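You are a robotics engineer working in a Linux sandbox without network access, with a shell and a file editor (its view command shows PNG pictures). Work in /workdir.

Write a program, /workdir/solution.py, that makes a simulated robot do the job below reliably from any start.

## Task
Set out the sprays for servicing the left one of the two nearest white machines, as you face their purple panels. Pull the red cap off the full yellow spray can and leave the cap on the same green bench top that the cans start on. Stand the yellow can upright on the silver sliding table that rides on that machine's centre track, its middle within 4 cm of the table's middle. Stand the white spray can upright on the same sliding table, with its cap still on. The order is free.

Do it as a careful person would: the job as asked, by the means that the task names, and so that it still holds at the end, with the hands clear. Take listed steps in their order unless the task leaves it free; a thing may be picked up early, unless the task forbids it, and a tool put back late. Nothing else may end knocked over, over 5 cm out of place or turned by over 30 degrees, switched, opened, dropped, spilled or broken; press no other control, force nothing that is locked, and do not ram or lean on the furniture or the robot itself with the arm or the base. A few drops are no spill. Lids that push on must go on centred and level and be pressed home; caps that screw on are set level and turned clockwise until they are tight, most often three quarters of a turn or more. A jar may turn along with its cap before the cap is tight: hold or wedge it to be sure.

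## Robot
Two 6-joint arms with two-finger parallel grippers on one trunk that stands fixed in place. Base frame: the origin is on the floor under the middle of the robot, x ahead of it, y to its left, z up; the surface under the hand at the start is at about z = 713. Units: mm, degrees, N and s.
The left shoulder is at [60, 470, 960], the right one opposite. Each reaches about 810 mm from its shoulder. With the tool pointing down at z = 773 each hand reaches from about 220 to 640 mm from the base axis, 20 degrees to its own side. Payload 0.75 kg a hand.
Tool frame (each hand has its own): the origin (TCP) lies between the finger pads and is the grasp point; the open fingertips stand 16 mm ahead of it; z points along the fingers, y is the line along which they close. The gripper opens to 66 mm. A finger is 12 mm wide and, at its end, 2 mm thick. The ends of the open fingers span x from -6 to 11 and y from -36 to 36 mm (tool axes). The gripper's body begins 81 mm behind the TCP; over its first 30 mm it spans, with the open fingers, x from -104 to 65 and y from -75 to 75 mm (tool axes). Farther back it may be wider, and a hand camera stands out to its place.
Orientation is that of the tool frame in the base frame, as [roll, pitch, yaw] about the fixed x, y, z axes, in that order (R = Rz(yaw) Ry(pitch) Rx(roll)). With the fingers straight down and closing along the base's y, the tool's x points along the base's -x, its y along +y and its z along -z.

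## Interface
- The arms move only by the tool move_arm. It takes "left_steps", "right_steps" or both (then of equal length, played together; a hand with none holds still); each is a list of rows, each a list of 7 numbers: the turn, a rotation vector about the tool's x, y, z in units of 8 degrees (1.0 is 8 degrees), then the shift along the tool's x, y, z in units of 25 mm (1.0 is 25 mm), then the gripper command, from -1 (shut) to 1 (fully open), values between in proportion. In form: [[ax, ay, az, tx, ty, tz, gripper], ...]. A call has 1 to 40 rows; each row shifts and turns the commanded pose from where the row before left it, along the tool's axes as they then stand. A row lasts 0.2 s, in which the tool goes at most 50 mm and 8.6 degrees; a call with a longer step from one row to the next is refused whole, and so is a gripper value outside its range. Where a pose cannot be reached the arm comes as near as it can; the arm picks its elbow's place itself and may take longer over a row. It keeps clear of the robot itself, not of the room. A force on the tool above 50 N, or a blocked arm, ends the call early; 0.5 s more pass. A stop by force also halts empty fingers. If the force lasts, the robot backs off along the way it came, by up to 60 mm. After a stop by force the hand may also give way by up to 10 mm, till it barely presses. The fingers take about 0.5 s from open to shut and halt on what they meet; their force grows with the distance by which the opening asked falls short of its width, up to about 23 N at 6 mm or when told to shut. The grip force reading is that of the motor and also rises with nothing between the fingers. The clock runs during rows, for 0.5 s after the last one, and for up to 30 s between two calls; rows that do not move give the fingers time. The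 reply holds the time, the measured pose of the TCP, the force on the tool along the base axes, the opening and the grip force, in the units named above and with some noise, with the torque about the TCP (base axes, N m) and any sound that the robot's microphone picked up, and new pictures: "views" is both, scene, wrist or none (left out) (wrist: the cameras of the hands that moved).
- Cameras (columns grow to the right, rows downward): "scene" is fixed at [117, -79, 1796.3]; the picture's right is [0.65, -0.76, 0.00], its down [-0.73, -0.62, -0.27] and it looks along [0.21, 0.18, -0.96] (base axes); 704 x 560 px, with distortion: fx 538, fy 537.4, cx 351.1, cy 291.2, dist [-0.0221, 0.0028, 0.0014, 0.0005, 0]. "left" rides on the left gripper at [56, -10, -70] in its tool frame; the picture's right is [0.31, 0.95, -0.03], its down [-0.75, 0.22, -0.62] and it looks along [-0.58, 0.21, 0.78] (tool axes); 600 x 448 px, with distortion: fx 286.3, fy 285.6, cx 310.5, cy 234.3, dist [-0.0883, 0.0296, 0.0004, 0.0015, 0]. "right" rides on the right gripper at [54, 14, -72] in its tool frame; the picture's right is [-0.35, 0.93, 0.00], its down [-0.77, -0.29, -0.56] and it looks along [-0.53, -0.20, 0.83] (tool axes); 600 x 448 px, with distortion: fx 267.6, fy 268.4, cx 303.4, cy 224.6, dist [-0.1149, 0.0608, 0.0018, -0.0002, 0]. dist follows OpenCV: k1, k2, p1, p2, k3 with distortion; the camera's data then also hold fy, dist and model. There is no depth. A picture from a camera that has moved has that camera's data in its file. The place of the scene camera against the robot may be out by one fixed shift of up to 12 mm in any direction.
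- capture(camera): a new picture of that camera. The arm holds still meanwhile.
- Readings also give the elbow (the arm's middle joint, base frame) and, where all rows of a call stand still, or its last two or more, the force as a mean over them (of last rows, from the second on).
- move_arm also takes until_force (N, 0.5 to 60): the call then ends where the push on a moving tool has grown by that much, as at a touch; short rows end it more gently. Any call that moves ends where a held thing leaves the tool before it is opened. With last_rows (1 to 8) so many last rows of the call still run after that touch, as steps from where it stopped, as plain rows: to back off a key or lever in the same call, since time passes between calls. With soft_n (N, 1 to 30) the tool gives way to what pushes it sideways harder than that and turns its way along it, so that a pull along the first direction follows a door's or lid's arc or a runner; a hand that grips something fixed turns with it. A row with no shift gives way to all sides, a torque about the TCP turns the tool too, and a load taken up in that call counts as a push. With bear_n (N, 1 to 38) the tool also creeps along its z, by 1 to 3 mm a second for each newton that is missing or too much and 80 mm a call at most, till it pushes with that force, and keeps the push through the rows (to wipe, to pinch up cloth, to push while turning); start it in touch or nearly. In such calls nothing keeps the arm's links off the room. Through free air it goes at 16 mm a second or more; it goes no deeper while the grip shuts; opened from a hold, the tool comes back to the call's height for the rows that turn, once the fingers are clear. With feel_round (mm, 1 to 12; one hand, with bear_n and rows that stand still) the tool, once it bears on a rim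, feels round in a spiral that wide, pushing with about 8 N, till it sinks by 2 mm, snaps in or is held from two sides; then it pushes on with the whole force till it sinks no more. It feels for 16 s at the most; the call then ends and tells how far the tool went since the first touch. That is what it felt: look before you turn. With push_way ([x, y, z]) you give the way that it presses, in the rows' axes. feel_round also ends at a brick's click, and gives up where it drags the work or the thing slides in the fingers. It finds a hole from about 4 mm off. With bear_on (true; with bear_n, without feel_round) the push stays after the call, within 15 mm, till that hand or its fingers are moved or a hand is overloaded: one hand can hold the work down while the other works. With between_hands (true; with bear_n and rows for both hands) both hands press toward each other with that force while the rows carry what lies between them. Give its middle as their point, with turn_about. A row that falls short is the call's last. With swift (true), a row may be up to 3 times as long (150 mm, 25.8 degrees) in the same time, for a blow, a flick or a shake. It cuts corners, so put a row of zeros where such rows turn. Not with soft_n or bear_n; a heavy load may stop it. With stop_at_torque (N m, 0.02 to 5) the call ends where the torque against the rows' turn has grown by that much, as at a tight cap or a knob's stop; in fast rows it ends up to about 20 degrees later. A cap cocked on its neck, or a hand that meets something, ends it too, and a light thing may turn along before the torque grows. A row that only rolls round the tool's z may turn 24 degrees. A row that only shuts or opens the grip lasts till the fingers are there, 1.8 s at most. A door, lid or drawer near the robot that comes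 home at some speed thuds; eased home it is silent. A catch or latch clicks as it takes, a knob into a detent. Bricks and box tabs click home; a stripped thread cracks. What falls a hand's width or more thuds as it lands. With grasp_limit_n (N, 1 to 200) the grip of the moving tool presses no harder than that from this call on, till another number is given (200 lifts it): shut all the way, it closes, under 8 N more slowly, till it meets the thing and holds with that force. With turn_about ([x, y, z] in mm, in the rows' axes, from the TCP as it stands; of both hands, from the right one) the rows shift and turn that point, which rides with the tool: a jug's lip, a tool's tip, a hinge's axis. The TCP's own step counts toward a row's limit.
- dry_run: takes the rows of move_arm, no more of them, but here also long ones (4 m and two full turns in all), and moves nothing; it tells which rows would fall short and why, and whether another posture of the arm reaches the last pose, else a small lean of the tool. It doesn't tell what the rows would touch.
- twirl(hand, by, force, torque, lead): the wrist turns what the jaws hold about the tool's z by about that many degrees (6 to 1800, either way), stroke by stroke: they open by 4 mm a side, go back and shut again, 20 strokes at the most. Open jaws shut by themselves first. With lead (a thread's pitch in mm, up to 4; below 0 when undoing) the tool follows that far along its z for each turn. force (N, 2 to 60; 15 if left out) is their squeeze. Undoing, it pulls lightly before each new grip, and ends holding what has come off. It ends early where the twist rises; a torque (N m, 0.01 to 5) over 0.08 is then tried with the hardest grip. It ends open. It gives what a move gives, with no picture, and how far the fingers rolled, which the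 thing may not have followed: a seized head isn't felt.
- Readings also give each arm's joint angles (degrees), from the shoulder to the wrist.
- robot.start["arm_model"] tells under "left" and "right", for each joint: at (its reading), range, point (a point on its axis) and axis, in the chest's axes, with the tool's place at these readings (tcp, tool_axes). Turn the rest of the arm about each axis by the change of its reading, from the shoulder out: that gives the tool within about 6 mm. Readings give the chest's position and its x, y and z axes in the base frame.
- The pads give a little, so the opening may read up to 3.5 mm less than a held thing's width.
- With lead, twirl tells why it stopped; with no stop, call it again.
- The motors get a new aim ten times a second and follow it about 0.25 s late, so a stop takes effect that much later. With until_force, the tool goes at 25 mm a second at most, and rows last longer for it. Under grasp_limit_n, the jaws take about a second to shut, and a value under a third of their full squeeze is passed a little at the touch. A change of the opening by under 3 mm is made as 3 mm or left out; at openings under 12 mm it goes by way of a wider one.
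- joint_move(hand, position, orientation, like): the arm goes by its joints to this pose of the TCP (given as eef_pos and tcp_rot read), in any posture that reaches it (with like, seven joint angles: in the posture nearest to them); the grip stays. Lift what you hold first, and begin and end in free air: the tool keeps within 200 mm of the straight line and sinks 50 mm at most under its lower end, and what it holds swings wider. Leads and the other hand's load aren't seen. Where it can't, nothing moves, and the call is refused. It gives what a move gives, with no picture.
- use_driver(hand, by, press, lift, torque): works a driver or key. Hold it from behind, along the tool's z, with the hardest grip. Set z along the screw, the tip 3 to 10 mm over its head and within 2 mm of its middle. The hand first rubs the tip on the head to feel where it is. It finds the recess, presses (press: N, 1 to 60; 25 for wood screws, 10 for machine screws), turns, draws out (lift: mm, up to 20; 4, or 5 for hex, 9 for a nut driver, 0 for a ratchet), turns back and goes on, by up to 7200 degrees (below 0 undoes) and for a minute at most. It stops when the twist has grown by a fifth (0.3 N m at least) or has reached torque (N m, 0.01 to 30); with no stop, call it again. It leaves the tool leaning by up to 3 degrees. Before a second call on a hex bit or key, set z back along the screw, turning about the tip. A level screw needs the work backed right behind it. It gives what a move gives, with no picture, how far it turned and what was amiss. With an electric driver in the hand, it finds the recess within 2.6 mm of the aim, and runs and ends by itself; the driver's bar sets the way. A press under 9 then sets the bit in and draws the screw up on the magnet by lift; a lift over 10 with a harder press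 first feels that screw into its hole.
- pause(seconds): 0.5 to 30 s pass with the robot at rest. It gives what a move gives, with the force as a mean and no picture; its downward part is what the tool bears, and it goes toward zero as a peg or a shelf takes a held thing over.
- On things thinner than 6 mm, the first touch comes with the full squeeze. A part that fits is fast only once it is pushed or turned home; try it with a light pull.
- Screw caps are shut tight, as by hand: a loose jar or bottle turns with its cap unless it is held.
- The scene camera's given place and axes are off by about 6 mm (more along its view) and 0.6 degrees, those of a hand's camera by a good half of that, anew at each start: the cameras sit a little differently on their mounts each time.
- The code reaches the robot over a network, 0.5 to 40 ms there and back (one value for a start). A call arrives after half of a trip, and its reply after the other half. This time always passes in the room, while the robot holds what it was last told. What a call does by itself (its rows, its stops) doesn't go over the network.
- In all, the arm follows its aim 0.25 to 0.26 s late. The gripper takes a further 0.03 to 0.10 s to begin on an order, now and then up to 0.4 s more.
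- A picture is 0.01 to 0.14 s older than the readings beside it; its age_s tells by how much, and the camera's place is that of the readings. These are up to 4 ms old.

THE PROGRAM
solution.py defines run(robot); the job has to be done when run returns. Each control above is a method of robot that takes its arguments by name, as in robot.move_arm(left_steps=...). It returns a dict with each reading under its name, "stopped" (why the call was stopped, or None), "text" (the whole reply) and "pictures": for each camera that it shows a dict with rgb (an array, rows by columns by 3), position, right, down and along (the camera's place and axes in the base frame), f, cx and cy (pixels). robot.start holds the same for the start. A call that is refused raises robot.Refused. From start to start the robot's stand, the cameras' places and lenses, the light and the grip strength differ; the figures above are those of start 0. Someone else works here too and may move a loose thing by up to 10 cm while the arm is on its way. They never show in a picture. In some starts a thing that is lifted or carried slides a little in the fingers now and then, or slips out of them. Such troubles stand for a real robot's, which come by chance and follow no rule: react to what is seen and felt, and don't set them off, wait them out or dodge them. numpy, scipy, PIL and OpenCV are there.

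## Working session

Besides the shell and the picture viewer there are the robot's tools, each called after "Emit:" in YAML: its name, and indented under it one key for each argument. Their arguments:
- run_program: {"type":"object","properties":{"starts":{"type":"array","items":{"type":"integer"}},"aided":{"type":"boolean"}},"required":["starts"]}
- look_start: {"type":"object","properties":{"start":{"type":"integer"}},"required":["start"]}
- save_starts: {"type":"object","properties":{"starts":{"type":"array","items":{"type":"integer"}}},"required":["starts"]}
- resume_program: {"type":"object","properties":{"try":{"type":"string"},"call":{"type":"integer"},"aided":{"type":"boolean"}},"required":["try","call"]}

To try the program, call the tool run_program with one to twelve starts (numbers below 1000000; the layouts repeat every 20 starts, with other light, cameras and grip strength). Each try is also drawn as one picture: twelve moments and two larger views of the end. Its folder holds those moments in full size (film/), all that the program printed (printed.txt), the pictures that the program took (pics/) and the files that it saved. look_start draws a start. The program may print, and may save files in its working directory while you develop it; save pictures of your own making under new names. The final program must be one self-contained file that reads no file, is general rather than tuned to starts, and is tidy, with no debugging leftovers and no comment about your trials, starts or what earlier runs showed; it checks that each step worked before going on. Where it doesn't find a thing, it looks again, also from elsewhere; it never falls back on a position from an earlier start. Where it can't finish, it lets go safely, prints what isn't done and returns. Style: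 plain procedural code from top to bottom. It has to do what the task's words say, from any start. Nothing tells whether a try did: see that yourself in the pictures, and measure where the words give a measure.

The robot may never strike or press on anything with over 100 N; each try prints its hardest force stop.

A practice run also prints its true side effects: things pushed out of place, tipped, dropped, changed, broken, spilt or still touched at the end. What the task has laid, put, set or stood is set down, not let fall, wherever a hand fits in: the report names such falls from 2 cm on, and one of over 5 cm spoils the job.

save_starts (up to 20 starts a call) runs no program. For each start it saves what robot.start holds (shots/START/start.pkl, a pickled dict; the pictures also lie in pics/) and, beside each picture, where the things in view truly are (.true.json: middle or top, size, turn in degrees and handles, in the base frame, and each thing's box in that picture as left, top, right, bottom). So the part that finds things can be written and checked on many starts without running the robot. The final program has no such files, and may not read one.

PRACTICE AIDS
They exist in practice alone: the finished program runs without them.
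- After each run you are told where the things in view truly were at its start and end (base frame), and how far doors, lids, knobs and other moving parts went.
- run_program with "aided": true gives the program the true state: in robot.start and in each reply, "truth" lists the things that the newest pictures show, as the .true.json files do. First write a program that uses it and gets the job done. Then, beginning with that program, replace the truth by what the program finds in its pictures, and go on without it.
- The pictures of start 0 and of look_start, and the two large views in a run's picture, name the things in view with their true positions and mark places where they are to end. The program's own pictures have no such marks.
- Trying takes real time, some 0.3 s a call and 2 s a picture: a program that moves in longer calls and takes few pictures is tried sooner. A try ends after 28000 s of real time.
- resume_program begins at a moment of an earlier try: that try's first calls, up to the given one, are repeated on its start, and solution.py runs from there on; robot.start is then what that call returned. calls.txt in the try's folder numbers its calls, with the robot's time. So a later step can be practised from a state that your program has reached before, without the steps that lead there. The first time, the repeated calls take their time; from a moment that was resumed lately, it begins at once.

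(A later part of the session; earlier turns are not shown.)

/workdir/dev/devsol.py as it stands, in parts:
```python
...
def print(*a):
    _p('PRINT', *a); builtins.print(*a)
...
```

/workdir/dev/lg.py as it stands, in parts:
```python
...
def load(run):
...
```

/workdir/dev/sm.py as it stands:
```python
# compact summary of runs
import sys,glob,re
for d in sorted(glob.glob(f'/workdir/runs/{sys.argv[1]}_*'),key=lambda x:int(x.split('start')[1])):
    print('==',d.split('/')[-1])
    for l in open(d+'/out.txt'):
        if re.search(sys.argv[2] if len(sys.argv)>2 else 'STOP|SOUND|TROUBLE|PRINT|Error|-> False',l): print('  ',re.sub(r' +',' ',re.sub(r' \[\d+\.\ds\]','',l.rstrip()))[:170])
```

View /workdir/runs/013_start3/film.png

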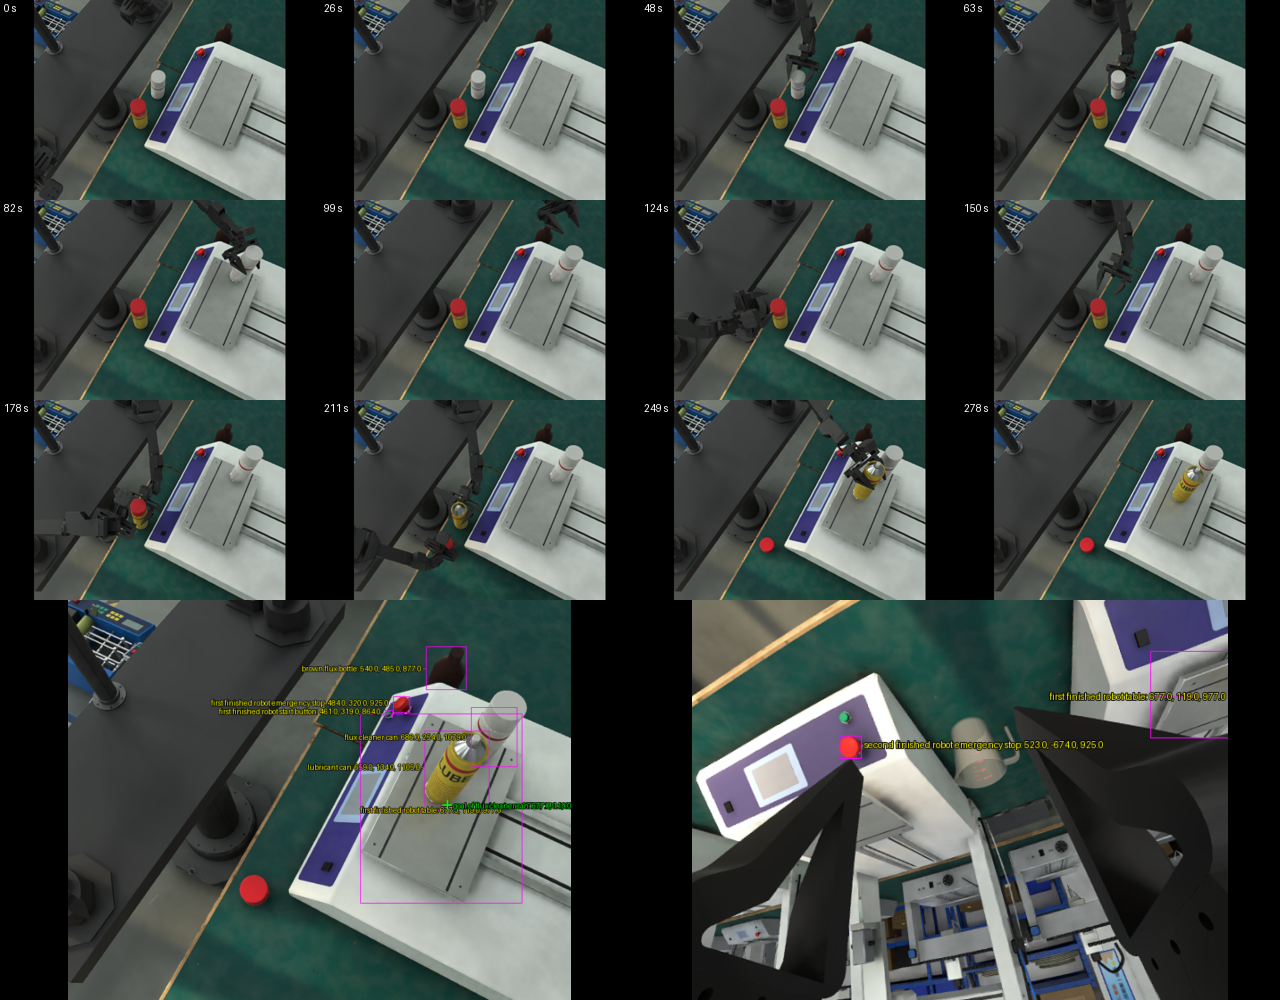

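Emit:
run_program:
  starts: [2,4,6,7,8,9,10,11,12,13,14,15]
  aided: true

```text
start 2: the program ran to its end; ended at 254 s after 182 calls; force stops 0; side effects: none; picture: runs/014_start2/film.png
truly, at the start (base frame, mm): lubricant can middle [322.0, -96.0, 830.0], turned -62.0 degrees; first finished robot table middle [596.0, 89.0, 905.0], slid to 0.0 (shut 0.0, open 276.0); flux cleaner can middle [334.0, 52.0, 807.0], turned -168.0 degrees; can cap middle [322.0, -96.0, 923.0], turned -62.0 degrees; can cap middle [334.0, 52.0, 877.0], turned -168.0 degrees; first finished robot emergency stop middle [421.0, 277.0, 857.0], slid to 0.0 (shut 0.0, open 8.0); first finished robot start button middle [399.0, 276.0, 802.0], slid to -0.0 (shut 0.0, open 4.0)
truly, at the end (base frame, mm): lubricant can middle [599.0, 91.0, 1020.0], turned -39.0 degrees; first finished robot table middle [596.0, 89.0, 905.0], slid to 0.0 (shut 0.0, open 276.0); flux cleaner can middle [546.0, -39.0, 997.0], turned -157.0 degrees; second finished robot emergency stop middle [445.0, -638.0, 857.0], slid to 0.0 (shut 0.0, open 8.0); first finished robot emergency stop middle [421.0, 277.0, 857.0], slid to 0.0 (shut 0.0, open 8.0)
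truly, parts that move: first finished robot table slides from 0 (shut) to 276 (open) mm: 0 at the start, 0 to 0 on the way, 0 at the end; first finished robot emergency stop slides from 0 (shut) to 8 (open) mm: 0 at the start, 0 to 0 on the way, 0 at the end; first finished robot start button slides from 0 (shut) to 4 (open) mm: -0 at the start, -0 to -0 on the way, -0 at the end; second finished robot emergency stop slides from 0 (shut) to 8 (open) mm: 0 at the start, 0 to 0 on the way, 0 at the end; first finished robot tool slide slides from 0 (shut) to 67 (open) mm: 0 at the start, 0 to 0 on the way, 0 at the end; second finished robot start button slides from 0 (shut) to 4 (open) mm: -0 at the start, -0 to -0 on the way, -0 at the end

start 4: the program ran to its end; ended at 259 s after 184 calls; force stops 0; side effects: none; picture: runs/014_start4/film.png
truly, at the start (base frame, mm): lubricant can middle [313.0, -121.0, 927.0], turned -62.0 degrees; first finished robot table middle [614.0, 94.0, 1003.0], slid to 0.0 (shut 0.0, open 307.0); flux cleaner can middle [314.0, 79.0, 900.0], turned -169.0 degrees; first finished robot emergency stop middle [426.0, 308.0, 949.0], slid to 0.0 (shut 0.0, open 8.0); first finished robot start button middle [402.0, 307.0, 888.0], slid to -0.0 (shut 0.0, open 4.0); second finished robot emergency stop middle [422.0, -709.0, 949.0], slid to 0.0 (shut 0.0, open 8.0); can cap middle [313.0, -121.0, 1040.0], turned -62.0 degrees; second finished robot start button middle [398.0, -709.0, 888.0], slid to -0.0 (shut 0.0, open 4.0); can cap middle [314.0, 79.0, 985.0], turned -169.0 degrees
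truly, at the end (base frame, mm): lubricant can middle [603.0, 107.0, 1139.0], turned -23.0 degrees; first finished robot table middle [614.0, 94.0, 1003.0], slid to 0.0 (shut 0.0, open 307.0); flux cleaner can middle [667.0, 236.0, 1112.0], turned -116.0 degrees; first finished robot emergency stop middle [426.0, 308.0, 949.0], slid to 0.0 (shut 0.0, open 8.0); first finished robot start button middle [402.0, 307.0, 888.0], slid to -0.0 (shut 0.0, open 4.0); second finished robot emergency stop middle [422.0, -709.0, 949.0], slid to 0.0 (shut 0.0, open 8.0); second finished robot start button middle [398.0, -709.0, 888.0], slid to -0.0 (shut 0.0, open 4.0); can cap middle [667.0, 236.0, 1196.0], turned -116.0 degrees
truly, parts that move: first finished robot table slides from 0 (shut) to 307 (open) mm: 0 at the start, 0 to 0 on the way, 0 at the end; first finished robot emergency stop slides from 0 (shut) to 8 (open) mm: 0 at the start, 0 to 0 on the way, 0 at the end; first finished robot start button slides from 0 (shut) to 4 (open) mm: -0 at the start, -0 to -0 on the way, -0 at the end; second finished robot emergency stop slides from 0 (shut) to 8 (open) mm: 0 at the start, 0 to 0 on the way, 0 at the end; second finished robot start button slides from 0 (shut) to 4 (open) mm: -0 at the start, -0 to -0 on the way, -0 at the end; first finished robot tool slide slides from 0 (shut) to 74 (open) mm: 0 at the start, 0 to 0 on the way, 0 at the end

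start 6: the program ran to its end; ended at 279 s after 202 calls; force stops 0; side effects: none; picture: runs/014_start6/film.png
truly, at the start (base frame, mm): lubricant can middle [420.0, 37.0, 889.0], turned -94.0 degrees; first finished robot table middle [734.0, 199.0, 969.0], slid to 0.0 (shut 0.0, open 300.0); flux cleaner can middle [445.0, 207.0, 864.0], turned 172.0 degrees; can cap middle [445.0, 207.0, 942.0], turned 172.0 degrees; second finished robot emergency stop middle [463.0, -561.0, 917.0], slid to 0.0 (shut 0.0, open 8.0); can cap middle [420.0, 37.0, 993.0], turned -94.0 degrees; second finished robot start button middle [440.0, -558.0, 857.0], slid to -0.0 (shut 0.0, open 4.0)
truly, at the end (base frame, mm): lubricant can middle [721.0, 204.0, 1096.0], turned -16.0 degrees; first finished robot table middle [734.0, 199.0, 969.0], slid to 0.0 (shut 0.0, open 300.0); flux cleaner can middle [717.0, 335.0, 1071.0], turned -134.0 degrees; second finished robot emergency stop middle [463.0, -561.0, 917.0], slid to 0.0 (shut 0.0, open 8.0); second finished robot start button middle [440.0, -558.0, 857.0], slid to -0.0 (shut 0.0, open 4.0); first finished robot emergency stop middle [575.0, 427.0, 917.0], slid to 0.0 (shut 0.0, open 8.0)
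truly, parts that move: first finished robot table slides from 0 (shut) to 300 (open) mm: 0 at the start, 0 to 0 on the way, 0 at the end; second finished robot emergency stop slides from 0 (shut) to 8 (open) mm: 0 at the start, 0 to 0 on the way, 0 at the end; second finished robot start button slides from 0 (shut) to 4 (open) mm: -0 at the start, -0 to -0 on the way, -0 at the end; first finished robot emergency stop slides from 0 (shut) to 8 (open) mm: 0 at the start, 0 to 0 on the way, 0 at the end; first finished robot start button slides from 0 (shut) to 4 (open) mm: -0 at the start, -0 to -0 on the way, -0 at the end

start 7: the program ran to its end; ended at 249 s after 180 calls; force stops 0; side effects: none; picture: runs/014_start7/film.png
truly, at the start (base frame, mm): lubricant can middle [277.0, -114.0, 827.0], turned -72.0 degrees; first finished robot table middle [561.0, 53.0, 906.0], slid to 0.0 (shut 0.0, open 280.0); flux cleaner can middle [295.0, 56.0, 804.0], turned -177.0 degrees; can cap middle [277.0, -114.0, 919.0], turned -72.0 degrees; can cap middle [295.0, 56.0, 874.0], turned -177.0 degrees; first finished robot emergency stop middle [407.0, 262.0, 858.0], slid to 0.0 (shut 0.0, open 8.0); first finished robot start button middle [385.0, 264.0, 801.0], slid to -0.0 (shut 0.0, open 4.0)
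truly, at the end (base frame, mm): lubricant can middle [563.0, 54.0, 1020.0], turned -43.0 degrees; first finished robot table middle [561.0, 53.0, 906.0], slid to 0.0 (shut 0.0, open 280.0); flux cleaner can middle [499.0, -69.0, 997.0], turned -170.0 degrees; second finished robot emergency stop middle [324.0, -662.0, 858.0], slid to 0.0 (shut 0.0, open 8.0)
truly, parts that move: first finished robot table slides from 0 (shut) to 280 (open) mm: 0 at the start, 0 to 0 on the way, 0 at the end; first finished robot emergency stop slides from 0 (shut) to 8 (open) mm: 0 at the start, 0 to 0 on the way, 0 at the end; first finished robot start button slides from 0 (shut) to 4 (open) mm: -0 at the start, -0 to -0 on the way, -0 at the end; first finished robot tool slide slides from 0 (shut) to 68 (open) mm: 0 at the start, 0 to 0 on the way, 0 at the end; second finished robot emergency stop slides from 0 (shut) to 8 (open) mm: 0 at the start, 0 to 0 on the way, 0 at the end

start 8: the program ran to its end; ended at 254 s after 177 calls; force stops 0; side effects: none; picture: runs/014_start8/film.png
truly, at the start (base frame, mm): lubricant can middle [310.0, -126.0, 841.0], turned -80.0 degrees; first finished robot table middle [590.0, 48.0, 904.0], slid to 0.0 (shut 0.0, open 276.0); flux cleaner can middle [326.0, 25.0, 815.0], turned 179.0 degrees; can cap middle [310.0, -126.0, 945.0], turned -80.0 degrees; can cap middle [326.0, 25.0, 894.0], turned 179.0 degrees; first finished robot emergency stop middle [422.0, 241.0, 856.0], slid to 0.0 (shut 0.0, open 8.0); first finished robot start button middle [401.0, 241.0, 801.0], slid to -0.0 (shut 0.0, open 4.0)
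truly, at the end (base frame, mm): lubricant can middle [585.0, 57.0, 1031.0], turned -49.0 degrees; first finished robot table middle [590.0, 48.0, 904.0], slid to 0.0 (shut 0.0, open 276.0); flux cleaner can middle [533.0, -54.0, 1005.0], turned -164.0 degrees; lid middle [568.0, 385.0, 922.0], turned -27.0 degrees; second finished robot emergency stop middle [412.0, -672.0, 856.0], slid to 0.0 (shut 0.0, open 8.0)
truly, parts that move: first finished robot table slides from 0 (shut) to 276 (open) mm: 0 at the start, 0 to 0 on the way, 0 at the end; first finished robot emergency stop slides from 0 (shut) to 8 (open) mm: 0 at the start, 0 to 0 on the way, 0 at the end; first finished robot start button slides from 0 (shut) to 4 (open) mm: -0 at the start, -0 to -0 on the way, -0 at the end; second finished robot emergency stop slides from 0 (shut) to 8 (open) mm: 0 at the start, 0 to 0 on the way, 0 at the end; first finished robot tool slide slides from 0 (shut) to 67 (open) mm: 0 at the start, 0 to 0 on the way, 0 at the end

start 9: the program ran to its end; ended at 251 s after 179 calls; force stops 0; side effects: none; picture: runs/014_start9/film.png
truly, at the start (base frame, mm): lubricant can middle [290.0, -76.0, 790.0], turned -49.0 degrees; first finished robot table middle [548.0, 131.0, 868.0], slid to 0.0 (shut 0.0, open 269.0); flux cleaner can middle [294.0, 92.0, 768.0], turned -162.0 degrees; can cap middle [290.0, -76.0, 878.0], turned -49.0 degrees; can cap middle [294.0, 92.0, 835.0], turned -162.0 degrees; first finished robot emergency stop middle [368.0, 304.0, 821.0], slid to 0.0 (shut 0.0, open 7.0); first finished robot start button middle [347.0, 302.0, 766.0], slid to -0.0 (shut 0.0, open 4.0)
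truly, at the end (base frame, mm): lubricant can middle [553.0, 133.0, 976.0], turned -20.0 degrees; first finished robot table middle [548.0, 131.0, 868.0], slid to 0.0 (shut 0.0, open 269.0); flux cleaner can middle [512.0, 4.0, 954.0], turned -154.0 degrees; second finished robot emergency stop middle [439.0, -585.0, 821.0], slid to 0.0 (shut 0.0, open 7.0)
truly, parts that move: first finished robot table slides from 0 (shut) to 269 (open) mm: 0 at the start, 0 to 0 on the way, 0 at the end; first finished robot emergency stop slides from 0 (shut) to 7 (open) mm: 0 at the start, 0 to 0 on the way, 0 at the end; first finished robot start button slides from 0 (shut) to 4 (open) mm: -0 at the start, -0 to -0 on the way, -0 at the end; second finished robot emergency stop slides from 0 (shut) to 7 (open) mm: 0 at the start, 0 to 0 on the way, 0 at the end; first finished robot tool slide slides from 0 (shut) to 65 (open) mm: 0 at the start, 0 to 0 on the way, 0 at the end; second finished robot start button slides from 0 (shut) to 4 (open) mm: -0 at the start, -0 to -0 on the way, -0 at the end

start 10: the program ran to its end; ended at 266 s after 182 calls; force stops 0; side effects: none; picture: runs/014_start10/film.png
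truly, at the start (base frame, mm): lubricant can middle [309.0, -197.0, 795.0], turned -63.0 degrees; first finished robot table middle [585.0, -51.0, 864.0], slid to 0.0 (shut 0.0, open 268.0); flux cleaner can middle [321.0, -27.0, 772.0], turned 172.0 degrees; can cap middle [321.0, -27.0, 843.0], turned 172.0 degrees; can cap middle [309.0, -197.0, 890.0], turned -63.0 degrees; first finished robot emergency stop middle [447.0, 155.0, 817.0], slid to 0.0 (shut 0.0, open 7.0); first finished robot start button middle [426.0, 158.0, 763.0], slid to -0.0 (shut 0.0, open 4.0)
truly, at the end (base frame, mm): lubricant can middle [589.0, -55.0, 980.0], turned -47.0 degrees; first finished robot table middle [585.0, -51.0, 864.0], slid to 0.0 (shut 0.0, open 268.0); flux cleaner can middle [659.0, 59.0, 956.0], turned -151.0 degrees
truly, parts that move: first finished robot table slides from 0 (shut) to 268 (open) mm: 0 at the start, 0 to 0 on the way, 0 at the end; first finished robot emergency stop slides from 0 (shut) to 7 (open) mm: 0 at the start, 0 to 0 on the way, 0 at the end; first finished robot start button slides from 0 (shut) to 4 (open) mm: -0 at the start, -0 to -0 on the way, -0 at the end; first finished robot tool slide slides from 0 (shut) to 65 (open) mm: 0 at the start, 0 to 0 on the way, 0 at the end; first finished robot carriage slides from 0 (shut) to 314 (open) mm: 0 at the start, 0 to 0 on the way, 0 at the end; second finished robot start button slides from 0 (shut) to 4 (open) mm: -0 at the start, -0 to -0 on the way, -0 at the end; second finished robot emergency stop slides from 0 (shut) to 7 (open) mm: 0 at the start, 0 to 0 on the way, 0 at the end

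start 11: the program ran to its end; ended at 253 s after 179 calls; force stops 0; side effects: none; picture: runs/014_start11/film.png
truly, at the start (base frame, mm): lubricant can middle [297.0, -143.0, 811.0], turned -92.0 degrees; first finished robot table middle [581.0, 4.0, 875.0], slid to 0.0 (shut 0.0, open 268.0); flux cleaner can middle [312.0, 17.0, 787.0], turned -175.0 degrees; can cap middle [297.0, -143.0, 911.0], turned -92.0 degrees; can cap middle [312.0, 17.0, 862.0], turned -175.0 degrees; first finished robot emergency stop middle [440.0, 209.0, 829.0], slid to 0.0 (shut 0.0, open 7.0); first finished robot start button middle [419.0, 211.0, 774.0], slid to -0.0 (shut 0.0, open 4.0)
truly, at the end (base frame, mm): lubricant can middle [580.0, 12.0, 996.0], turned -63.0 degrees; first finished robot table middle [581.0, 4.0, 875.0], slid to 0.0 (shut 0.0, open 268.0); flux cleaner can middle [521.0, -87.0, 972.0], turned -150.0 degrees
truly, parts that move: first finished robot table slides from 0 (shut) to 268 (open) mm: 0 at the start, 0 to 0 on the way, 0 at the end; first finished robot emergency stop slides from 0 (shut) to 7 (open) mm: 0 at the start, 0 to 0 on the way, 0 at the end; first finished robot start button slides from 0 (shut) to 4 (open) mm: -0 at the start, -0 to -0 on the way, -0 at the end; second finished robot emergency stop slides from 0 (shut) to 7 (open) mm: 0 at the start, 0 to 0 on the way, 0 at the end; first finished robot tool slide slides from 0 (shut) to 65 (open) mm: 0 at the start, 0 to 0 on the way, 0 at the end

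start 12: the program ran to its end; ended at 264 s after 180 calls; force stops 0; side effects: none; picture: runs/014_start12/film.png
truly, at the start (base frame, mm): lubricant can middle [288.0, -89.0, 818.0], turned -65.0 degrees; first finished robot table middle [571.0, 67.0, 888.0], slid to 0.0 (shut 0.0, open 272.0); flux cleaner can middle [311.0, 72.0, 795.0], turned -169.0 degrees; can cap middle [288.0, -89.0, 915.0], turned -65.0 degrees; can cap middle [311.0, 72.0, 868.0], turned -169.0 degrees; first finished robot emergency stop middle [414.0, 264.0, 841.0], slid to 0.0 (shut 0.0, open 8.0); first finished robot start button middle [393.0, 265.0, 786.0], slid to -0.0 (shut 0.0, open 4.0)
truly, at the end (base frame, mm): lubricant can middle [577.0, 61.0, 1006.0], turned -41.0 degrees; first finished robot table middle [571.0, 67.0, 888.0], slid to 0.0 (shut 0.0, open 272.0); flux cleaner can middle [511.0, -55.0, 982.0], turned -156.0 degrees; second finished robot emergency stop middle [367.0, -635.0, 841.0], slid to 0.0 (shut 0.0, open 8.0)
truly, parts that move: first finished robot table slides from 0 (shut) to 272 (open) mm: 0 at the start, 0 to 0 on the way, 0 at the end; first finished robot emergency stop slides from 0 (shut) to 8 (open) mm: 0 at the start, 0 to 0 on the way, 0 at the end; first finished robot start button slides from 0 (shut) to 4 (open) mm: -0 at the start, -0 to -0 on the way, -0 at the end; second finished robot emergency stop slides from 0 (shut) to 8 (open) mm: 0 at the start, 0 to 0 on the way, 0 at the end; first finished robot tool slide slides from 0 (shut) to 66 (open) mm: 0 at the start, 0 to 0 on the way, 0 at the end

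start 13: the program ran to its end; ended at 252 s after 184 calls; force stops 0; side effects: none; picture: runs/014_start13/film.png
truly, at the start (base frame, mm): lubricant can middle [339.0, -26.0, 941.0], turned -80.0 degrees; first finished robot table middle [653.0, 187.0, 1026.0], slid to 0.0 (shut 0.0, open 313.0); flux cleaner can middle [351.0, 146.0, 915.0], turned -176.0 degrees; first finished robot emergency stop middle [455.0, 400.0, 972.0], slid to 0.0 (shut 0.0, open 9.0); first finished robot start button middle [430.0, 399.0, 908.0], slid to -0.0 (shut 0.0, open 4.0); second finished robot emergency stop middle [481.0, -637.0, 972.0], slid to 0.0 (shut 0.0, open 9.0); second finished robot start button middle [456.0, -638.0, 908.0], slid to -0.0 (shut 0.0, open 4.0); can cap middle [351.0, 146.0, 996.0], turned -176.0 degrees
truly, at the end (base frame, mm): lubricant can middle [635.0, 197.0, 1157.0], turned -8.0 degrees; first finished robot table middle [653.0, 187.0, 1026.0], slid to 0.0 (shut 0.0, open 313.0); flux cleaner can middle [682.0, 333.0, 1131.0], turned -121.0 degrees; first finished robot emergency stop middle [455.0, 400.0, 972.0], slid to 0.0 (shut 0.0, open 9.0); first finished robot start button middle [430.0, 399.0, 908.0], slid to -0.0 (shut 0.0, open 4.0); second finished robot emergency stop middle [481.0, -637.0, 972.0], slid to 0.0 (shut 0.0, open 9.0); second finished robot start button middle [456.0, -638.0, 908.0], slid to -0.0 (shut 0.0, open 4.0); can cap middle [682.0, 333.0, 1212.0], turned -121.0 degrees
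truly, parts that move: first finished robot table slides from 0 (shut) to 313 (open) mm: 0 at the start, 0 to 0 on the way, 0 at the end; first finished robot emergency stop slides from 0 (shut) to 9 (open) mm: 0 at the start, 0 to 0 on the way, 0 at the end; first finished robot start button slides from 0 (shut) to 4 (open) mm: -0 at the start, -0 to -0 on the way, -0 at the end; second finished robot emergency stop slides from 0 (shut) to 9 (open) mm: 0 at the start, 0 to 0 on the way, 0 at the end; second finished robot start button slides from 0 (shut) to 4 (open) mm: -0 at the start, -0 to -0 on the way, -0 at the end; first finished robot tool slide slides from 0 (shut) to 76 (open) mm: 0 at the start, 0 to 0 on the way, 0 at the end

start 14: the program ran to its end; ended at 245 s after 179 calls; force stops 0; side effects: none; picture: runs/014_start14/film.png
truly, at the start (base frame, mm): lubricant can middle [354.0, -87.0, 894.0], turned -89.0 degrees; first finished robot table middle [666.0, 86.0, 978.0], slid to 0.0 (shut 0.0, open 301.0); flux cleaner can middle [382.0, 82.0, 869.0], turned -172.0 degrees; second finished robot emergency stop middle [416.0, -683.0, 926.0], slid to 0.0 (shut 0.0, open 8.0); first finished robot emergency stop middle [500.0, 310.0, 926.0], slid to 0.0 (shut 0.0, open 8.0); second finished robot start button middle [392.0, -682.0, 865.0], slid to -0.0 (shut 0.0, open 4.0); first finished robot start button middle [476.0, 311.0, 865.0], slid to -0.0 (shut 0.0, open 4.0); can cap middle [354.0, -87.0, 994.0], turned -89.0 degrees; can cap middle [382.0, 82.0, 945.0], turned -172.0 degrees
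truly, at the end (base frame, mm): lubricant can middle [660.0, 89.0, 1101.0], turned -18.0 degrees; first finished robot table middle [666.0, 86.0, 978.0], slid to 0.0 (shut 0.0, open 301.0); flux cleaner can middle [676.0, 218.0, 1077.0], turned -150.0 degrees; second finished robot emergency stop middle [416.0, -683.0, 926.0], slid to 0.0 (shut 0.0, open 8.0); first finished robot emergency stop middle [500.0, 310.0, 926.0], slid to 0.0 (shut 0.0, open 8.0); second finished robot start button middle [392.0, -682.0, 865.0], slid to -0.0 (shut 0.0, open 4.0); first finished robot start button middle [476.0, 311.0, 865.0], slid to -0.0 (shut 0.0, open 4.0)
truly, parts that move: first finished robot table slides from 0 (shut) to 301 (open) mm: 0 at the start, 0 to 0 on the way, 0 at the end; second finished robot emergency stop slides from 0 (shut) to 8 (open) mm: 0 at the start, 0 to 0 on the way, 0 at the end; first finished robot emergency stop slides from 0 (shut) to 8 (open) mm: 0 at the start, 0 to 0 on the way, 0 at the end; second finished robot start button slides from 0 (shut) to 4 (open) mm: -0 at the start, -0 to -0 on the way, -0 at the end; first finished robot start button slides from 0 (shut) to 4 (open) mm: -0 at the start, -0 to -0 on the way, -0 at the end; first finished robot tool slide slides from 0 (shut) to 73 (open) mm: 0 at the start, 0 to 0 on the way, 0 at the end

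start 15: the program ran to its end; ended at 265 s after 182 calls; force stops 0; side effects: none; picture: runs/014_start15/film.png
truly, at the start (base frame, mm): lubricant can middle [328.0, -143.0, 827.0], turned -83.0 degrees; first finished robot table middle [614.0, 12.0, 896.0], slid to 0.0 (shut 0.0, open 274.0); flux cleaner can middle [349.0, 15.0, 803.0], turned 159.0 degrees; can cap middle [328.0, -143.0, 927.0], turned -83.0 degrees; can cap middle [349.0, 15.0, 878.0], turned 159.0 degrees; first finished robot emergency stop middle [471.0, 222.0, 848.0], slid to 0.0 (shut 0.0, open 8.0); first finished robot start button middle [449.0, 224.0, 793.0], slid to -0.0 (shut 0.0, open 4.0)
truly, at the end (base frame, mm): lubricant can middle [612.0, 15.0, 1016.0], turned -47.0 degrees; first finished robot table middle [614.0, 12.0, 896.0], slid to 0.0 (shut 0.0, open 274.0); flux cleaner can middle [690.0, 126.0, 992.0], turned -163.0 degrees; second finished robot emergency stop middle [356.0, -678.0, 848.0], slid to 0.0 (shut 0.0, open 8.0)
truly, parts that move: first finished robot table slides from 0 (shut) to 274 (open) mm: 0 at the start, 0 to 0 on the way, 0 at the end; first finished robot emergency stop slides from 0 (shut) to 8 (open) mm: 0 at the start, 0 to 0 on the way, 0 at the end; first finished robot start button slides from 0 (shut) to 4 (open) mm: -0 at the start, -0 to -0 on the way, -0 at the end; second finished robot emergency stop slides from 0 (shut) to 8 (open) mm: 0 at the start, 0 to 0 on the way, 0 at the end; first finished robot tool slide slides from 0 (shut) to 66 (open) mm: 0 at the start, 0 to 0 on the way, 0 at the end; first finished robot carriage slides from 0 (shut) to 321 (open) mm: 0 at the start, 0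 to 0 on the way, 0 at the end; second finished robot start button slides from 0 (shut) to 4 (open) mm: -0 at the start, -0 to -0 on the way, -0 at the end
```

```bash
cd /workdir/dev && python sm.py 014 'STOP|TROUBLE|PRINT|Error|-> False|SOUND' | grep -v pop; cat > ih.py <<'E'
# in-hand drift summary
import sys,glob,re,numpy as np
for d in sorted(glob.glob(f'/workdir/runs/{sys.argv[1]}_*'),key=lambda x:int(x.split('start')[1])):
    out=[];cur={}
    for l in open(d+'/out.txt'):
        m=re.match(r'\d+ TRUE (\w+) (flux cleaner can|lubricant can) \[.*?\] fwd/left/up \[(.*?)\] tilt (\d+) gap (\S+)',l)
        if m:
            h=np.array(m[3].split(),float)
            if m[1]=='close_on' and h[2]>-70: cur[m[2]]=(h,m[5])
            if m[1]=='set_down' and m[2] in cur: out.append(f"{m[2][:4]} {cur[m[2]][0].round().astype(int)} d{(h-cur[m[2]][0]).round().astype(int)} t{m[4]} g{cur[m[2]][1]}>{m[5]}")
    print(d.split('start')[-1],' | '.join(out))
E
python ih.py 014
```

```text
== 014_start2
== 014_start4
== 014_start6
== 014_start7
== 014_start8
== 014_start9
   STOP 117 stopped in row 2 (right hand): the held thing left the tool; the commanded pose is now the measured one
== 014_start10
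   STOP 120 stopped in row 4 (right hand): the held thing left the tool; the commanded pose is now the measured one
   SOUND 134 thud
== 014_start11
   SOUND 134 thud
== 014_start12
== 014_start13
== 014_start14
== 014_start15
2 flux [-18   0 -22] d[ 2  1 -1] t4 g48.2>48.2 | lubr [-19   0 -24] d[ 2  2 -1] t4 g47.9>47.9
4 flux [-20   2 -36] d[ 5  0 -2] t3 g53.3>53.3 | lubr [-22   3 -44] d[ 5  0 -1] t3 g52.5>52.5
6 flux [-28   1 -27] d[ 4  2 -2] t2 g57.1>57.1 | lubr [-29   0 -34] d[6 1 0] t3 g57.4>57.3
7 flux [-16  -2 -22] d[ 1  4 -2] t4 g49.4>49.4 | lubr [-15   0 -24] d[ 1  2 -2] t4 g49.8>49.7
8 flux [-17  -1 -32] d[ 2  2 -1] t3 g47.4>47.4 | lubr [-15  -1 -35] d[ 2  3 -1] t3 g47.7>47.7
9 flux [-15   1 -19] d[ 1  2 -1] t5 g50.1>50.1 | lubr [-16   2 -22] d[ 2  0 -1] t3 g49.6>49.6
10 flux [-16   0 -27] d[ 3  1 -1] t4 g49.1>49.1 | lubr [-18   0 -28] d[2 1 0] t3 g49.0>49.0
11 flux [-16   0 -31] d[ 1  2 -5] t5 g48.4>47.7 | lubr [-16   0 -34] d[ 1  3 -1] t4 g48.4>48.4
12 flux [-18   1 -25] d[ 2  2 -2] t3 g48.0>48.0 | lubr [-17   0 -30] d[  7   2 -22] t3 g48.3>49.0
13 flux [-21  -2 -34] d[4 2 0] t3 g52.9>52.9 | lubr [-20  -3 -40] d[3 3 0] t3 g53.1>53.1
14 flux [-16   1 -32] d[ 2 -3  0] t3 g51.8>51.8 | lubr [-16   0 -32] d[ 2 -1 -2] t2 g52.2>52.2
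15 flux [-15   0 -29] d[-1  2 -2] t4 g52.5>52.5 | lubr [-14   2 -33] d[ 1  0 -1] t4 g52.5>52.4
```

```bash
cd /workdir/runs && for s in 10 11; do echo == $s; awk '$1>=116 && $1<=150' 014_start$s/out.txt | sed -E 's/ +/ /g; s/ \[[0-9.]+s\]//' | cut -c1-150; done
```

```text
== 10
116 nudge -> [-0.5 0.3 -1.4] q[ 33 0 134 72 34 -110] F[1.5, -1.3, 4.8] gap 66.0
117 nudge -> [-0.4 0.2 -0.6] q[ 34 2 135 75 33 -113] F[3.0, 0.5, 5.6] gap 66.0
118 nudge -> [0. 0.4 0.9] q[ 34 4 136 78 33 -117] F[-1.7, -1.0, 4.0] gap 66.0
118 lower -> None
119 nudge -> [0.4 0.1 1. ] q[ 34 4 136 78 33 -117] F[-1.4, -1.2, -1.6] gap 66.0
120 set_grip ( right 0.44) -> 47.40 q[ 34 4 135 78 33 -117] F[-1.7, -0.2, -0.1] gap 47.4
121 set_grip ( right -1) -> 47.40 q[ 34 4 135 78 33 -117] F[-0.7, -1.6, 0.7] gap 47.4
121 close_on -> True
122 TRUE close_on lubricant can [-258.2 -175.6 108. ] fwd/left/up [-20. -0.4 -95.9] tilt 0 gap 47.4
122 TRUE close_on can cap [-258.2 -175.6 203. ] fwd/left/up [-20. -0.4 -0.9] tilt 0 gap 47.4
123 nudge -> [-1.7 1.7 -6.4] q[ -68 63 63 -157 25 159] F[-11.5, 36.0, 21.0] gap 49.0
125 nudge -> [-0.1 0. -0.4] q[ -68 62 64 -157 24 159] F[7.7, -22.6, -5.4] gap 49.0
126 nudge -> [-0. -2.3 -5.6] q[ 34 -5 131 62 37 -97] F[1.2, 2.4, 5.6] gap 47.4
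127 nudge -> [-1.5 -1.3 -4.4] q[ 33 -5 131 62 37 -98] F[1.0, 2.2, 5.7] gap 47.4
129 TRUE set_down can cap [-264.2 -303. 85. ] fwd/left/up [-19.4 0.6 -0.9] tilt 2 gap 47.4
130 dev 60.44 11.11 (-5.40 -1.50 9.60)
131 dev 60.35 12.47 (-7.90 -0.90 6.40)
132 dev 57.92 13.22 (-6.60 -1.40 8.80)
134 set_grip ( right 0.54) -> 50.40 q[ 9 14 152 97 41 -157] F[8.0, 2.0, -9.2] gap 50.4
135 set_grip ( right 1) -> 66.00 q[ 9 14 152 97 41 -157] F[4.7, -1.0, -12.3] gap 66.0
136 nudge -> [ 0.2 -4.3 -48.8] q[ 11 27 151 113 44 -175] F[-6.1, -1.7, 9.1] gap 66.0
137 nudge -> [ 1.3 -3.6 -42.9] q[ 11 27 151 111 43 -173] F[-6.4, -0.5, -7.2] gap 66.0
138 nudge -> [ -1.1 -2.7 -41. ] q[ 10 27 151 111 43 -173] F[-2.8, 1.3, -11.4] gap 66.0
139 nudge -> [ -4.3 -3.6 -42.6] q[ 10 25 151 110 43 -171] F[0.2, 0.6, -11.7] gap 66.0
140 nudge -> [ -6.9 -4.7 -43.7] q[ 11 23 151 109 42 -169] F[5.2, -1.1, -12.5] gap 66.0
141 nudge -> [ -8.5 -5.3 -44.1] q[ 11 22 151 108 42 -167] F[6.6, 0.7, -13.3] gap 66.0
142 nudge -> [ -8.9 -4.8 -44.6] q[ 10 20 151 107 42 -165] F[6.8, 1.6, -12.8] gap 66.0
143 nudge -> [ -8.9 -4.6 -43.4] q[ 10 19 151 106 41 -164] F[9.2, 1.3, -13.8] gap 66.0
144 nudge -> [ -8.3 -4.6 -43.4] q[ 10 18 151 104 41 -161] F[7.1, 2.2, -13.3] gap 66.0
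145 set_down -> None
145 pull_cap -> None
146 travel ( right [ 0 -28 85 0 105 0]) -> None q[ -1 -19 66 1 116 1] F[-2.6, -1.0, -13.3] gap 66.0
148 TRUE devlook lubricant can [-259.6 27.5 125. ] fwd/left/up [-18.6 0.8 -28.9] tilt 1 gap 49.0
150 TRUE devlook lubricant can [-256.4 25.8 333. ] fwd/left/up [-18.1 1.4 -29.5] tilt 1 gap 49.0
== 11
116 nudge -> [-0.3 1.3 -0.8] q[ 44 3 129 66 27 -103] F[2.3, -0.8, 7.0] gap 66.0
117 nudge -> [-0.1 1.3 0.2] q[ 44 4 129 70 26 -107] F[1.5, -1.2, 5.5] gap 66.0
117 lower -> None
118 nudge -> [-1. -1.1 -2. ] q[ 45 4 129 71 26 -107] F[-7.0, -3.7, 3.5] gap 66.0
119 set_grip ( right 0.42) -> 47.20 q[ 45 4 129 71 26 -108] F[-3.7, -3.4, 5.5] gap 47.2
120 set_grip ( right -1) -> 45.90 q[ 45 4 129 71 26 -108] F[-4.5, -3.7, 5.1] gap 45.9
120 close_on -> True
121 TRUE close_on lubricant can [-266.8 -174.7 113. ] fwd/left/up [ -26.1 0.1 -103.8] tilt 0 gap 45.9
121 TRUE close_on can cap [-265.8 -174.6 213. ] fwd/left/up [-26. -0.9 -3.8] tilt 0 gap 45.9
122 nudge -> [-1.6 -0.3 -6.1] q[ -61 55 77 -120 42 136] F[-6.9, 20.2, 12.4] gap 48.4
124 nudge -> [1.3 1.2 0.2] q[ -61 54 77 -119 41 135] F[8.9, -18.7, -12.4] gap 48.4
125 nudge -> [-0.1 1.2 4.1] q[ 44 -2 125 53 31 -86] F[0.8, 2.7, -10.4] gap 45.8
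127 TRUE set_down can cap [-264.3 -348.3 80. ] fwd/left/up [-25. 0.7 -2.7] tilt 1 gap 45.8
128 dev 56.52 9.25 (-6.30 -1.00 8.30)
129 dev 56.41 10.61 (-6.60 -0.20 9.50)
130 dev 52.28 10.77 (-6.30 -1.00 10.10)
131 dev 52.07 12.09 (-6.90 -0.90 9.50)
132 dev 49.62 12.68 (-6.50 -0.90 7.60)
134 set_grip ( right 0.49) -> 48.80 q[ 12 13 150 87 39 -156] F[4.9, 1.1, -11.6] gap 48.8
135 set_grip ( right 1) -> 65.80 q[ 12 13 150 87 39 -156] F[0.2, 0.7, -7.6] gap 65.8
136 nudge -> [ -1.3 -0.4 -42.4] q[ 12 25 150 102 40 -175] F[-7.1, -2.0, 9.9] gap 65.8
137 nudge -> [ -2. -0.4 -37.3] q[ 12 25 150 103 41 -176] F[1.9, 1.2, -2.6] gap 65.8
138 nudge -> [ -0.5 -1.3 -33.1] q[ 13 24 150 102 40 -173] F[4.0, 0.3, -14.8] gap 65.8
139 nudge -> [ -1.4 -2.1 -32.8] q[ 13 23 150 101 40 -171] F[1.3, 0.4, -13.3] gap 65.8
140 nudge -> [ -4.3 -1.8 -33.6] q[ 12 22 150 100 40 -170] F[7.0, 2.1, -14.0] gap 65.8
141 nudge -> [ -2.7 -2.2 -33.2] q[ 12 20 150 98 40 -168] F[4.7, 1.5, -12.8] gap 65.8
142 nudge -> [ -2.6 -1.9 -33. ] q[ 12 19 151 97 40 -167] F[8.6, 2.8, -13.6] gap 65.8
143 nudge -> [ -2.2 -2.1 -33.5] q[ 12 17 151 95 40 -164] F[9.6, -0.2, -14.2] gap 65.8
144 nudge -> [ -1.1 -2.1 -34. ] q[ 12 16 151 93 39 -162] F[8.7, 3.2, -14.0] gap 65.8
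145 set_down -> None
145 pull_cap -> None
146 travel ( right [ 0 -28 85 0 105 0]) -> None q[ 3 -20 69 -1 115 2] F[0.3, -0.7, -4.9] gap 65.8
148 TRUE devlook lubricant can [-269.8 -15.2 134. ] fwd/left/up [-17.1 -0.5 -33.3] tilt 1 gap 48.4
150 TRUE devlook lubricant can [-267.7 -16. 343. ] fwd/left/up [-17.1 0.7 -33.2] tilt 1 gap 48.4
```

View /workdir/runs/014_start10/film.png

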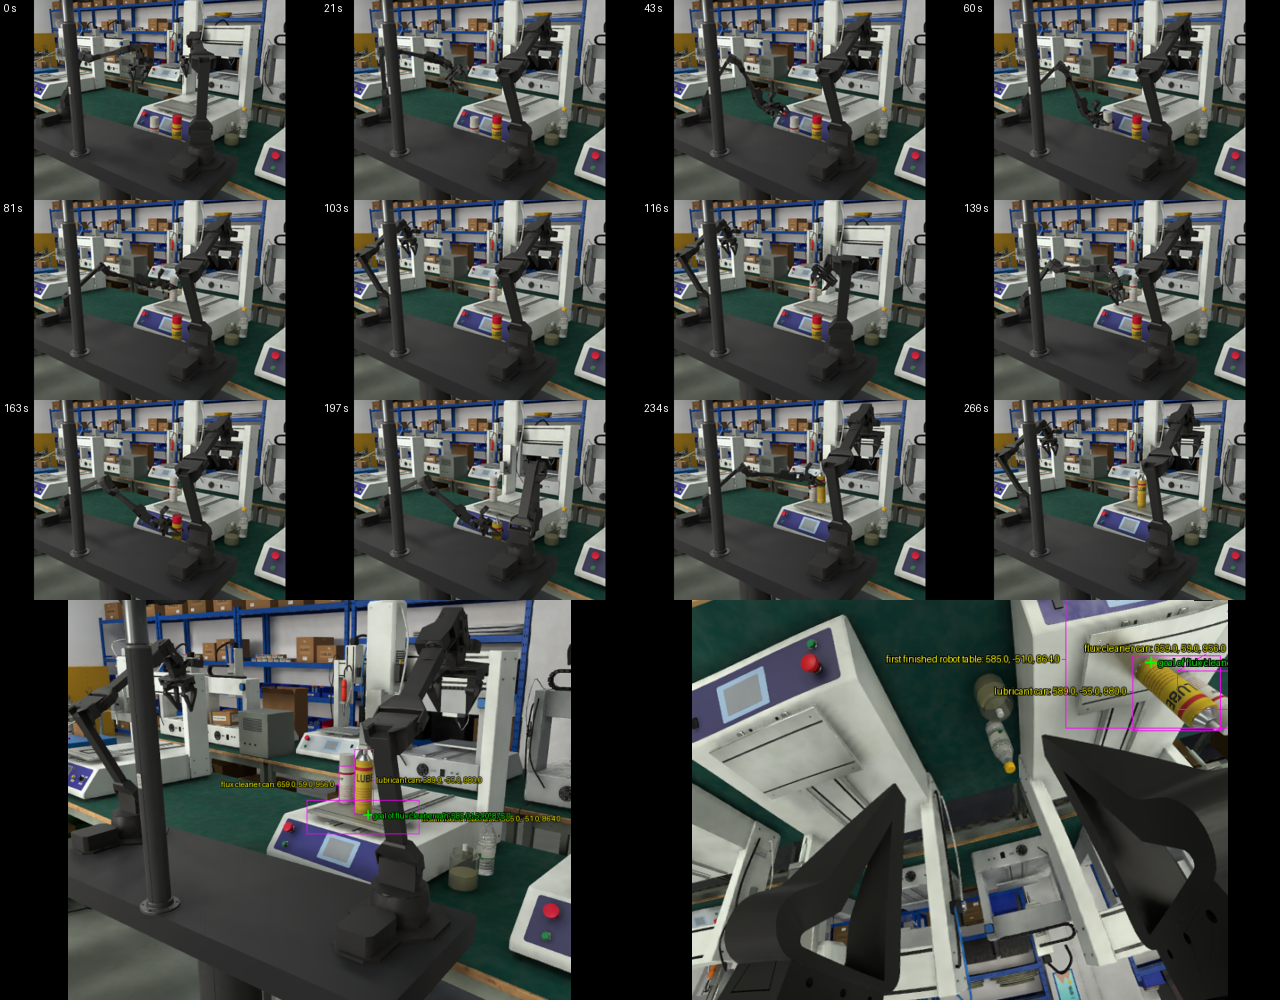

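```bash
cd /workdir/dev && python - <<'E'
import pickle,numpy as np
for s,idx in ((10,(128,130,136,146)),(11,(126,128))):
    L=pickle.load(open(f'/workdir/runs/014_start{s}/log.pkl','rb'))
    for i in idx:
        n,k,o=L[i]; print(s,i,n,o['text'][:420].replace('\n',' | ')); print('   ',o['right_eef_pos'],o['right_tcp_rot'],o['right_elbow'], [k for k in o if not k.startswith(('left','right'))])
E
python - <<'E'
import pickle,numpy as np,glob
for d in sorted(glob.glob('/workdir/runs/01[34]_*')):
    L=pickle.load(open(d+'/log.pkl','rb'))
    z=[(o['right_eef_pos'][2],i) for i,(n,k,o) in enumerate(L) if 'right_eef_pos' in o]
    i=min(z)[1]; o=L[i][2]; print(d[-7:],i,o['right_eef_pos'],o['right_tcp_rot'],o['right_joint angles'], np.add(L[0][2]['chest position'],L[0][2]['arm_model']['right']['point'][1]))
E
```

```text
10 128 move_arm t: 196.6 | left_eef_pos: [299.9, -216.5, 820.9] | left_tcp_rot: [-171.5, 76.1, 110.9] | left_wrist_force: [8.6, -22.3, -4.7] | left_moment: [-0.41, 0.01, -0.08] | left_finger_gap: 49.0 | left_grip_force: 33.0 | left_joint angles: [68.2, 62.4, 0.0, 63.9, 156.5, 24.1, -158.6] | left_elbow: [168.9, 198.0, 1046.1] | right_eef_pos: [284.9, -305.4, 766.9] | right_tcp_rot: [178.9, 44.3, -105.7] | right_wrist_force: [-6.2, -2.0, 9.9] | right_moment
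    [284.9, -305.4, 766.9] [178.9, 44.3, -105.7] [235.1, -443.0, 1209.0] ['stopped', 'text', 't', 'chest position', 'chest axes', 'truth', 'pictures']
10 130 move_arm t: 197.3 | left_eef_pos: [299.9, -216.5, 820.9] | left_tcp_rot: [-171.5, 76.1, 110.9] | left_wrist_force: [8.5, -21.7, -4.7] | left_moment: [-0.27, 0.01, -0.09] | left_finger_gap: 49.0 | left_grip_force: 33.2 | left_joint angles: [68.2, 62.4, 0.0, 63.9, 156.5, 24.1, -158.6] | left_elbow: [168.9, 198.0, 1046.1] | right_eef_pos: [285.8, -305.0, 763.2] | right_tcp_rot: [178.9, 44.3, -105.8] | right_wrist_force: [-5.4, -1.5, 9.6] | right_moment
    [285.8, -305.0, 763.2] [178.9, 44.3, -105.8] [240.1, -441.9, 1206.0] ['stopped', 'text', 't', 'chest position', 'chest axes', 'truth', 'pictures']
10 136 move_arm t: 204.2 | left_eef_pos: [299.9, -216.5, 820.8] | left_tcp_rot: [-171.5, 76.1, 110.9] | left_wrist_force: [8.4, -21.7, -4.8] | left_moment: [-0.4, 0.0, -0.06] | left_finger_gap: 49.0 | left_grip_force: 32.4 | left_joint angles: [68.2, 62.4, 0.0, 63.9, 156.5, 24.1, -158.6] | left_elbow: [168.9, 198.0, 1046.1] | right_eef_pos: [287.9, -295.5, 756.6] | right_tcp_rot: [177.8, 44.3, -106.4] | right_wrist_force: [-6.1, -1.7, 9.1] | right_moment: 
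    [287.9, -295.5, 756.6] [177.8, 44.3, -106.4] [247.1, -433.0, 1198.9] ['stopped', 'text', 't', 'chest position', 'chest axes', 'truth', 'pictures']
10 146 move_arm t: 218.6 | left_eef_pos: [299.9, -216.5, 820.8] | left_tcp_rot: [-171.5, 76.0, 111.0] | left_wrist_force: [6.3, -20.9, -4.3] | left_moment: [-0.33, 0.05, -0.11] | left_finger_gap: 49.0 | left_grip_force: 33.2 | left_joint angles: [68.2, 62.4, 0.0, 63.9, 156.5, 24.1, -158.6] | left_elbow: [168.9, 198.0, 1046.1] | right_eef_pos: [297.1, -468.9, 1275.2] | right_tcp_rot: [178.9, 16.7, 179.2] | right_wrist_force: [-2.6, -1.0, -13.3] | right_mome
    [297.1, -468.9, 1275.2] [178.9, 16.7, 179.2] [19.2, -470.1, 1263.0] ['stopped', 'text', 't', 'chest position', 'chest axes', 'truth', 'pictures']
11 126 move_arm t: 186.2 | left_eef_pos: [282.0, -162.1, 836.8] | left_tcp_rot: [-173.5, 74.8, 89.4] | left_wrist_force: [8.8, -17.7, -12.7] | left_moment: [0.07, 0.04, 0.21] | left_finger_gap: 48.4 | left_grip_force: 27.1 | left_joint angles: [60.8, 54.4, 0.0, 76.6, 118.5, 40.8, -134.9] | left_elbow: [195.8, 227.1, 1085.8] | right_eef_pos: [270.1, -295.6, 772.4] | right_tcp_rot: [-175.7, 41.7, -91.0] | right_wrist_force: [-7.1, -0.6, 7.7] | right_moment: 
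    [270.1, -295.6, 772.4] [-175.7, 41.7, -91.0] [218.9, -434.9, 1218.9] ['stopped', 'text', 't', 'chest position', 'chest axes', 'truth', 'pictures']
11 128 move_arm t: 186.9 | left_eef_pos: [282.0, -162.1, 836.8] | left_tcp_rot: [-173.5, 74.8, 89.4] | left_wrist_force: [8.8, -18.0, -11.0] | left_moment: [0.1, 0.03, 0.23] | left_finger_gap: 48.4 | left_grip_force: 26.8 | left_joint angles: [60.8, 54.4, 0.0, 76.6, 118.5, 40.8, -134.9] | left_elbow: [195.8, 227.1, 1085.8] | right_eef_pos: [271.0, -295.4, 768.9] | right_tcp_rot: [-175.9, 41.8, -91.2] | right_wrist_force: [-6.3, -1.0, 8.3] | right_moment: [
    [271.0, -295.4, 768.9] [-175.9, 41.8, -91.2] [223.9, -434.0, 1216.0] ['stopped', 'text', 't', 'chest position', 'chest axes', 'truth', 'pictures']
_start3 156 [395.5, -196.4, 801.3] [-178.7, 46.6, -81.7] [20.2, 31.1, 0.0, 114.6, 70.9, 48.4, -134.1] [  60.  -470.1  960. ]
start10 137 [286.9, -296.2, 755.8] [176.2, 43.9, -107.9] [11.0, 27.3, 0.0, 150.7, 111.5, 43.2, -173.5] [  60.  -469.9  960.1]
start11 136 [274.9, -293.4, 760.2] [-177.2, 41.7, -91.6] [12.4, 24.6, 0.0, 150.2, 102.5, 40.3, -175.6] [  60. -470.  960.]
start12 134 [308.0, -199.6, 730.2] [178.5, 47.9, -91.8] [26.2, 37.8, 0.0, 133.4, 108.2, 44.5, -167.4] [  60.2 -469.8  960. ]
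start13 132 [366.1, -129.0, 847.7] [-179.6, 48.4, -87.0] [31.5, 23.6, 0.0, 116.6, 77.4, 42.0, -123.7] [  59.9 -470.1  959.9]
start14 133 [345.8, -195.8, 792.9] [179.7, 44.1, -95.8] [26.5, 24.4, 0.0, 130.6, 92.8, 36.3, -142.4] [  60.1 -470.1  959.9]
start15 137 [304.3, -252.9, 729.9] [179.4, 43.6, -86.7] [17.4, 35.1, 0.0, 136.2, 94.0, 42.2, -166.8] [  60.  -470.   960.1]
_start2 135 [343.6, -207.0, 743.5] [-176.7, 46.7, -85.7] [22.5, 35.7, 0.0, 128.2, 96.8, 42.6, -161.0] [  60.1 -469.8  960.1]
_start4 134 [324.8, -214.7, 826.0] [179.9, 48.8, -87.6] [21.2, 18.9, 0.0, 133.8, 83.0, 45.9, -142.8] [  60.  -470.   959.9]
_start6 154 [428.4, -77.6, 792.9] [-175.2, 46.3, -100.9] [38.1, 36.5, 0.0, 105.2, 96.0, 24.3, -126.4] [  59.9 -470.   960.2]
_start7 135 [271.0, -225.8, 742.4] [176.4, 47.0, -83.6] [22.8, 34.0, 0.0, 137.7, 93.6, 46.0, -165.4] [  60.1 -469.8  960.1]
_start8 135 [328.3, -231.8, 747.6] [-177.0, 46.9, -86.2] [18.9, 33.7, 0.0, 133.4, 96.9, 44.0, -165.2] [  60.  -470.   960.1]
_start9 134 [327.4, -172.1, 718.9] [-178.2, 50.4, -81.9] [27.1, 43.1, 0.0, 123.6, 100.0, 46.7, -164.4] [  60.  -469.9  960. ]
```

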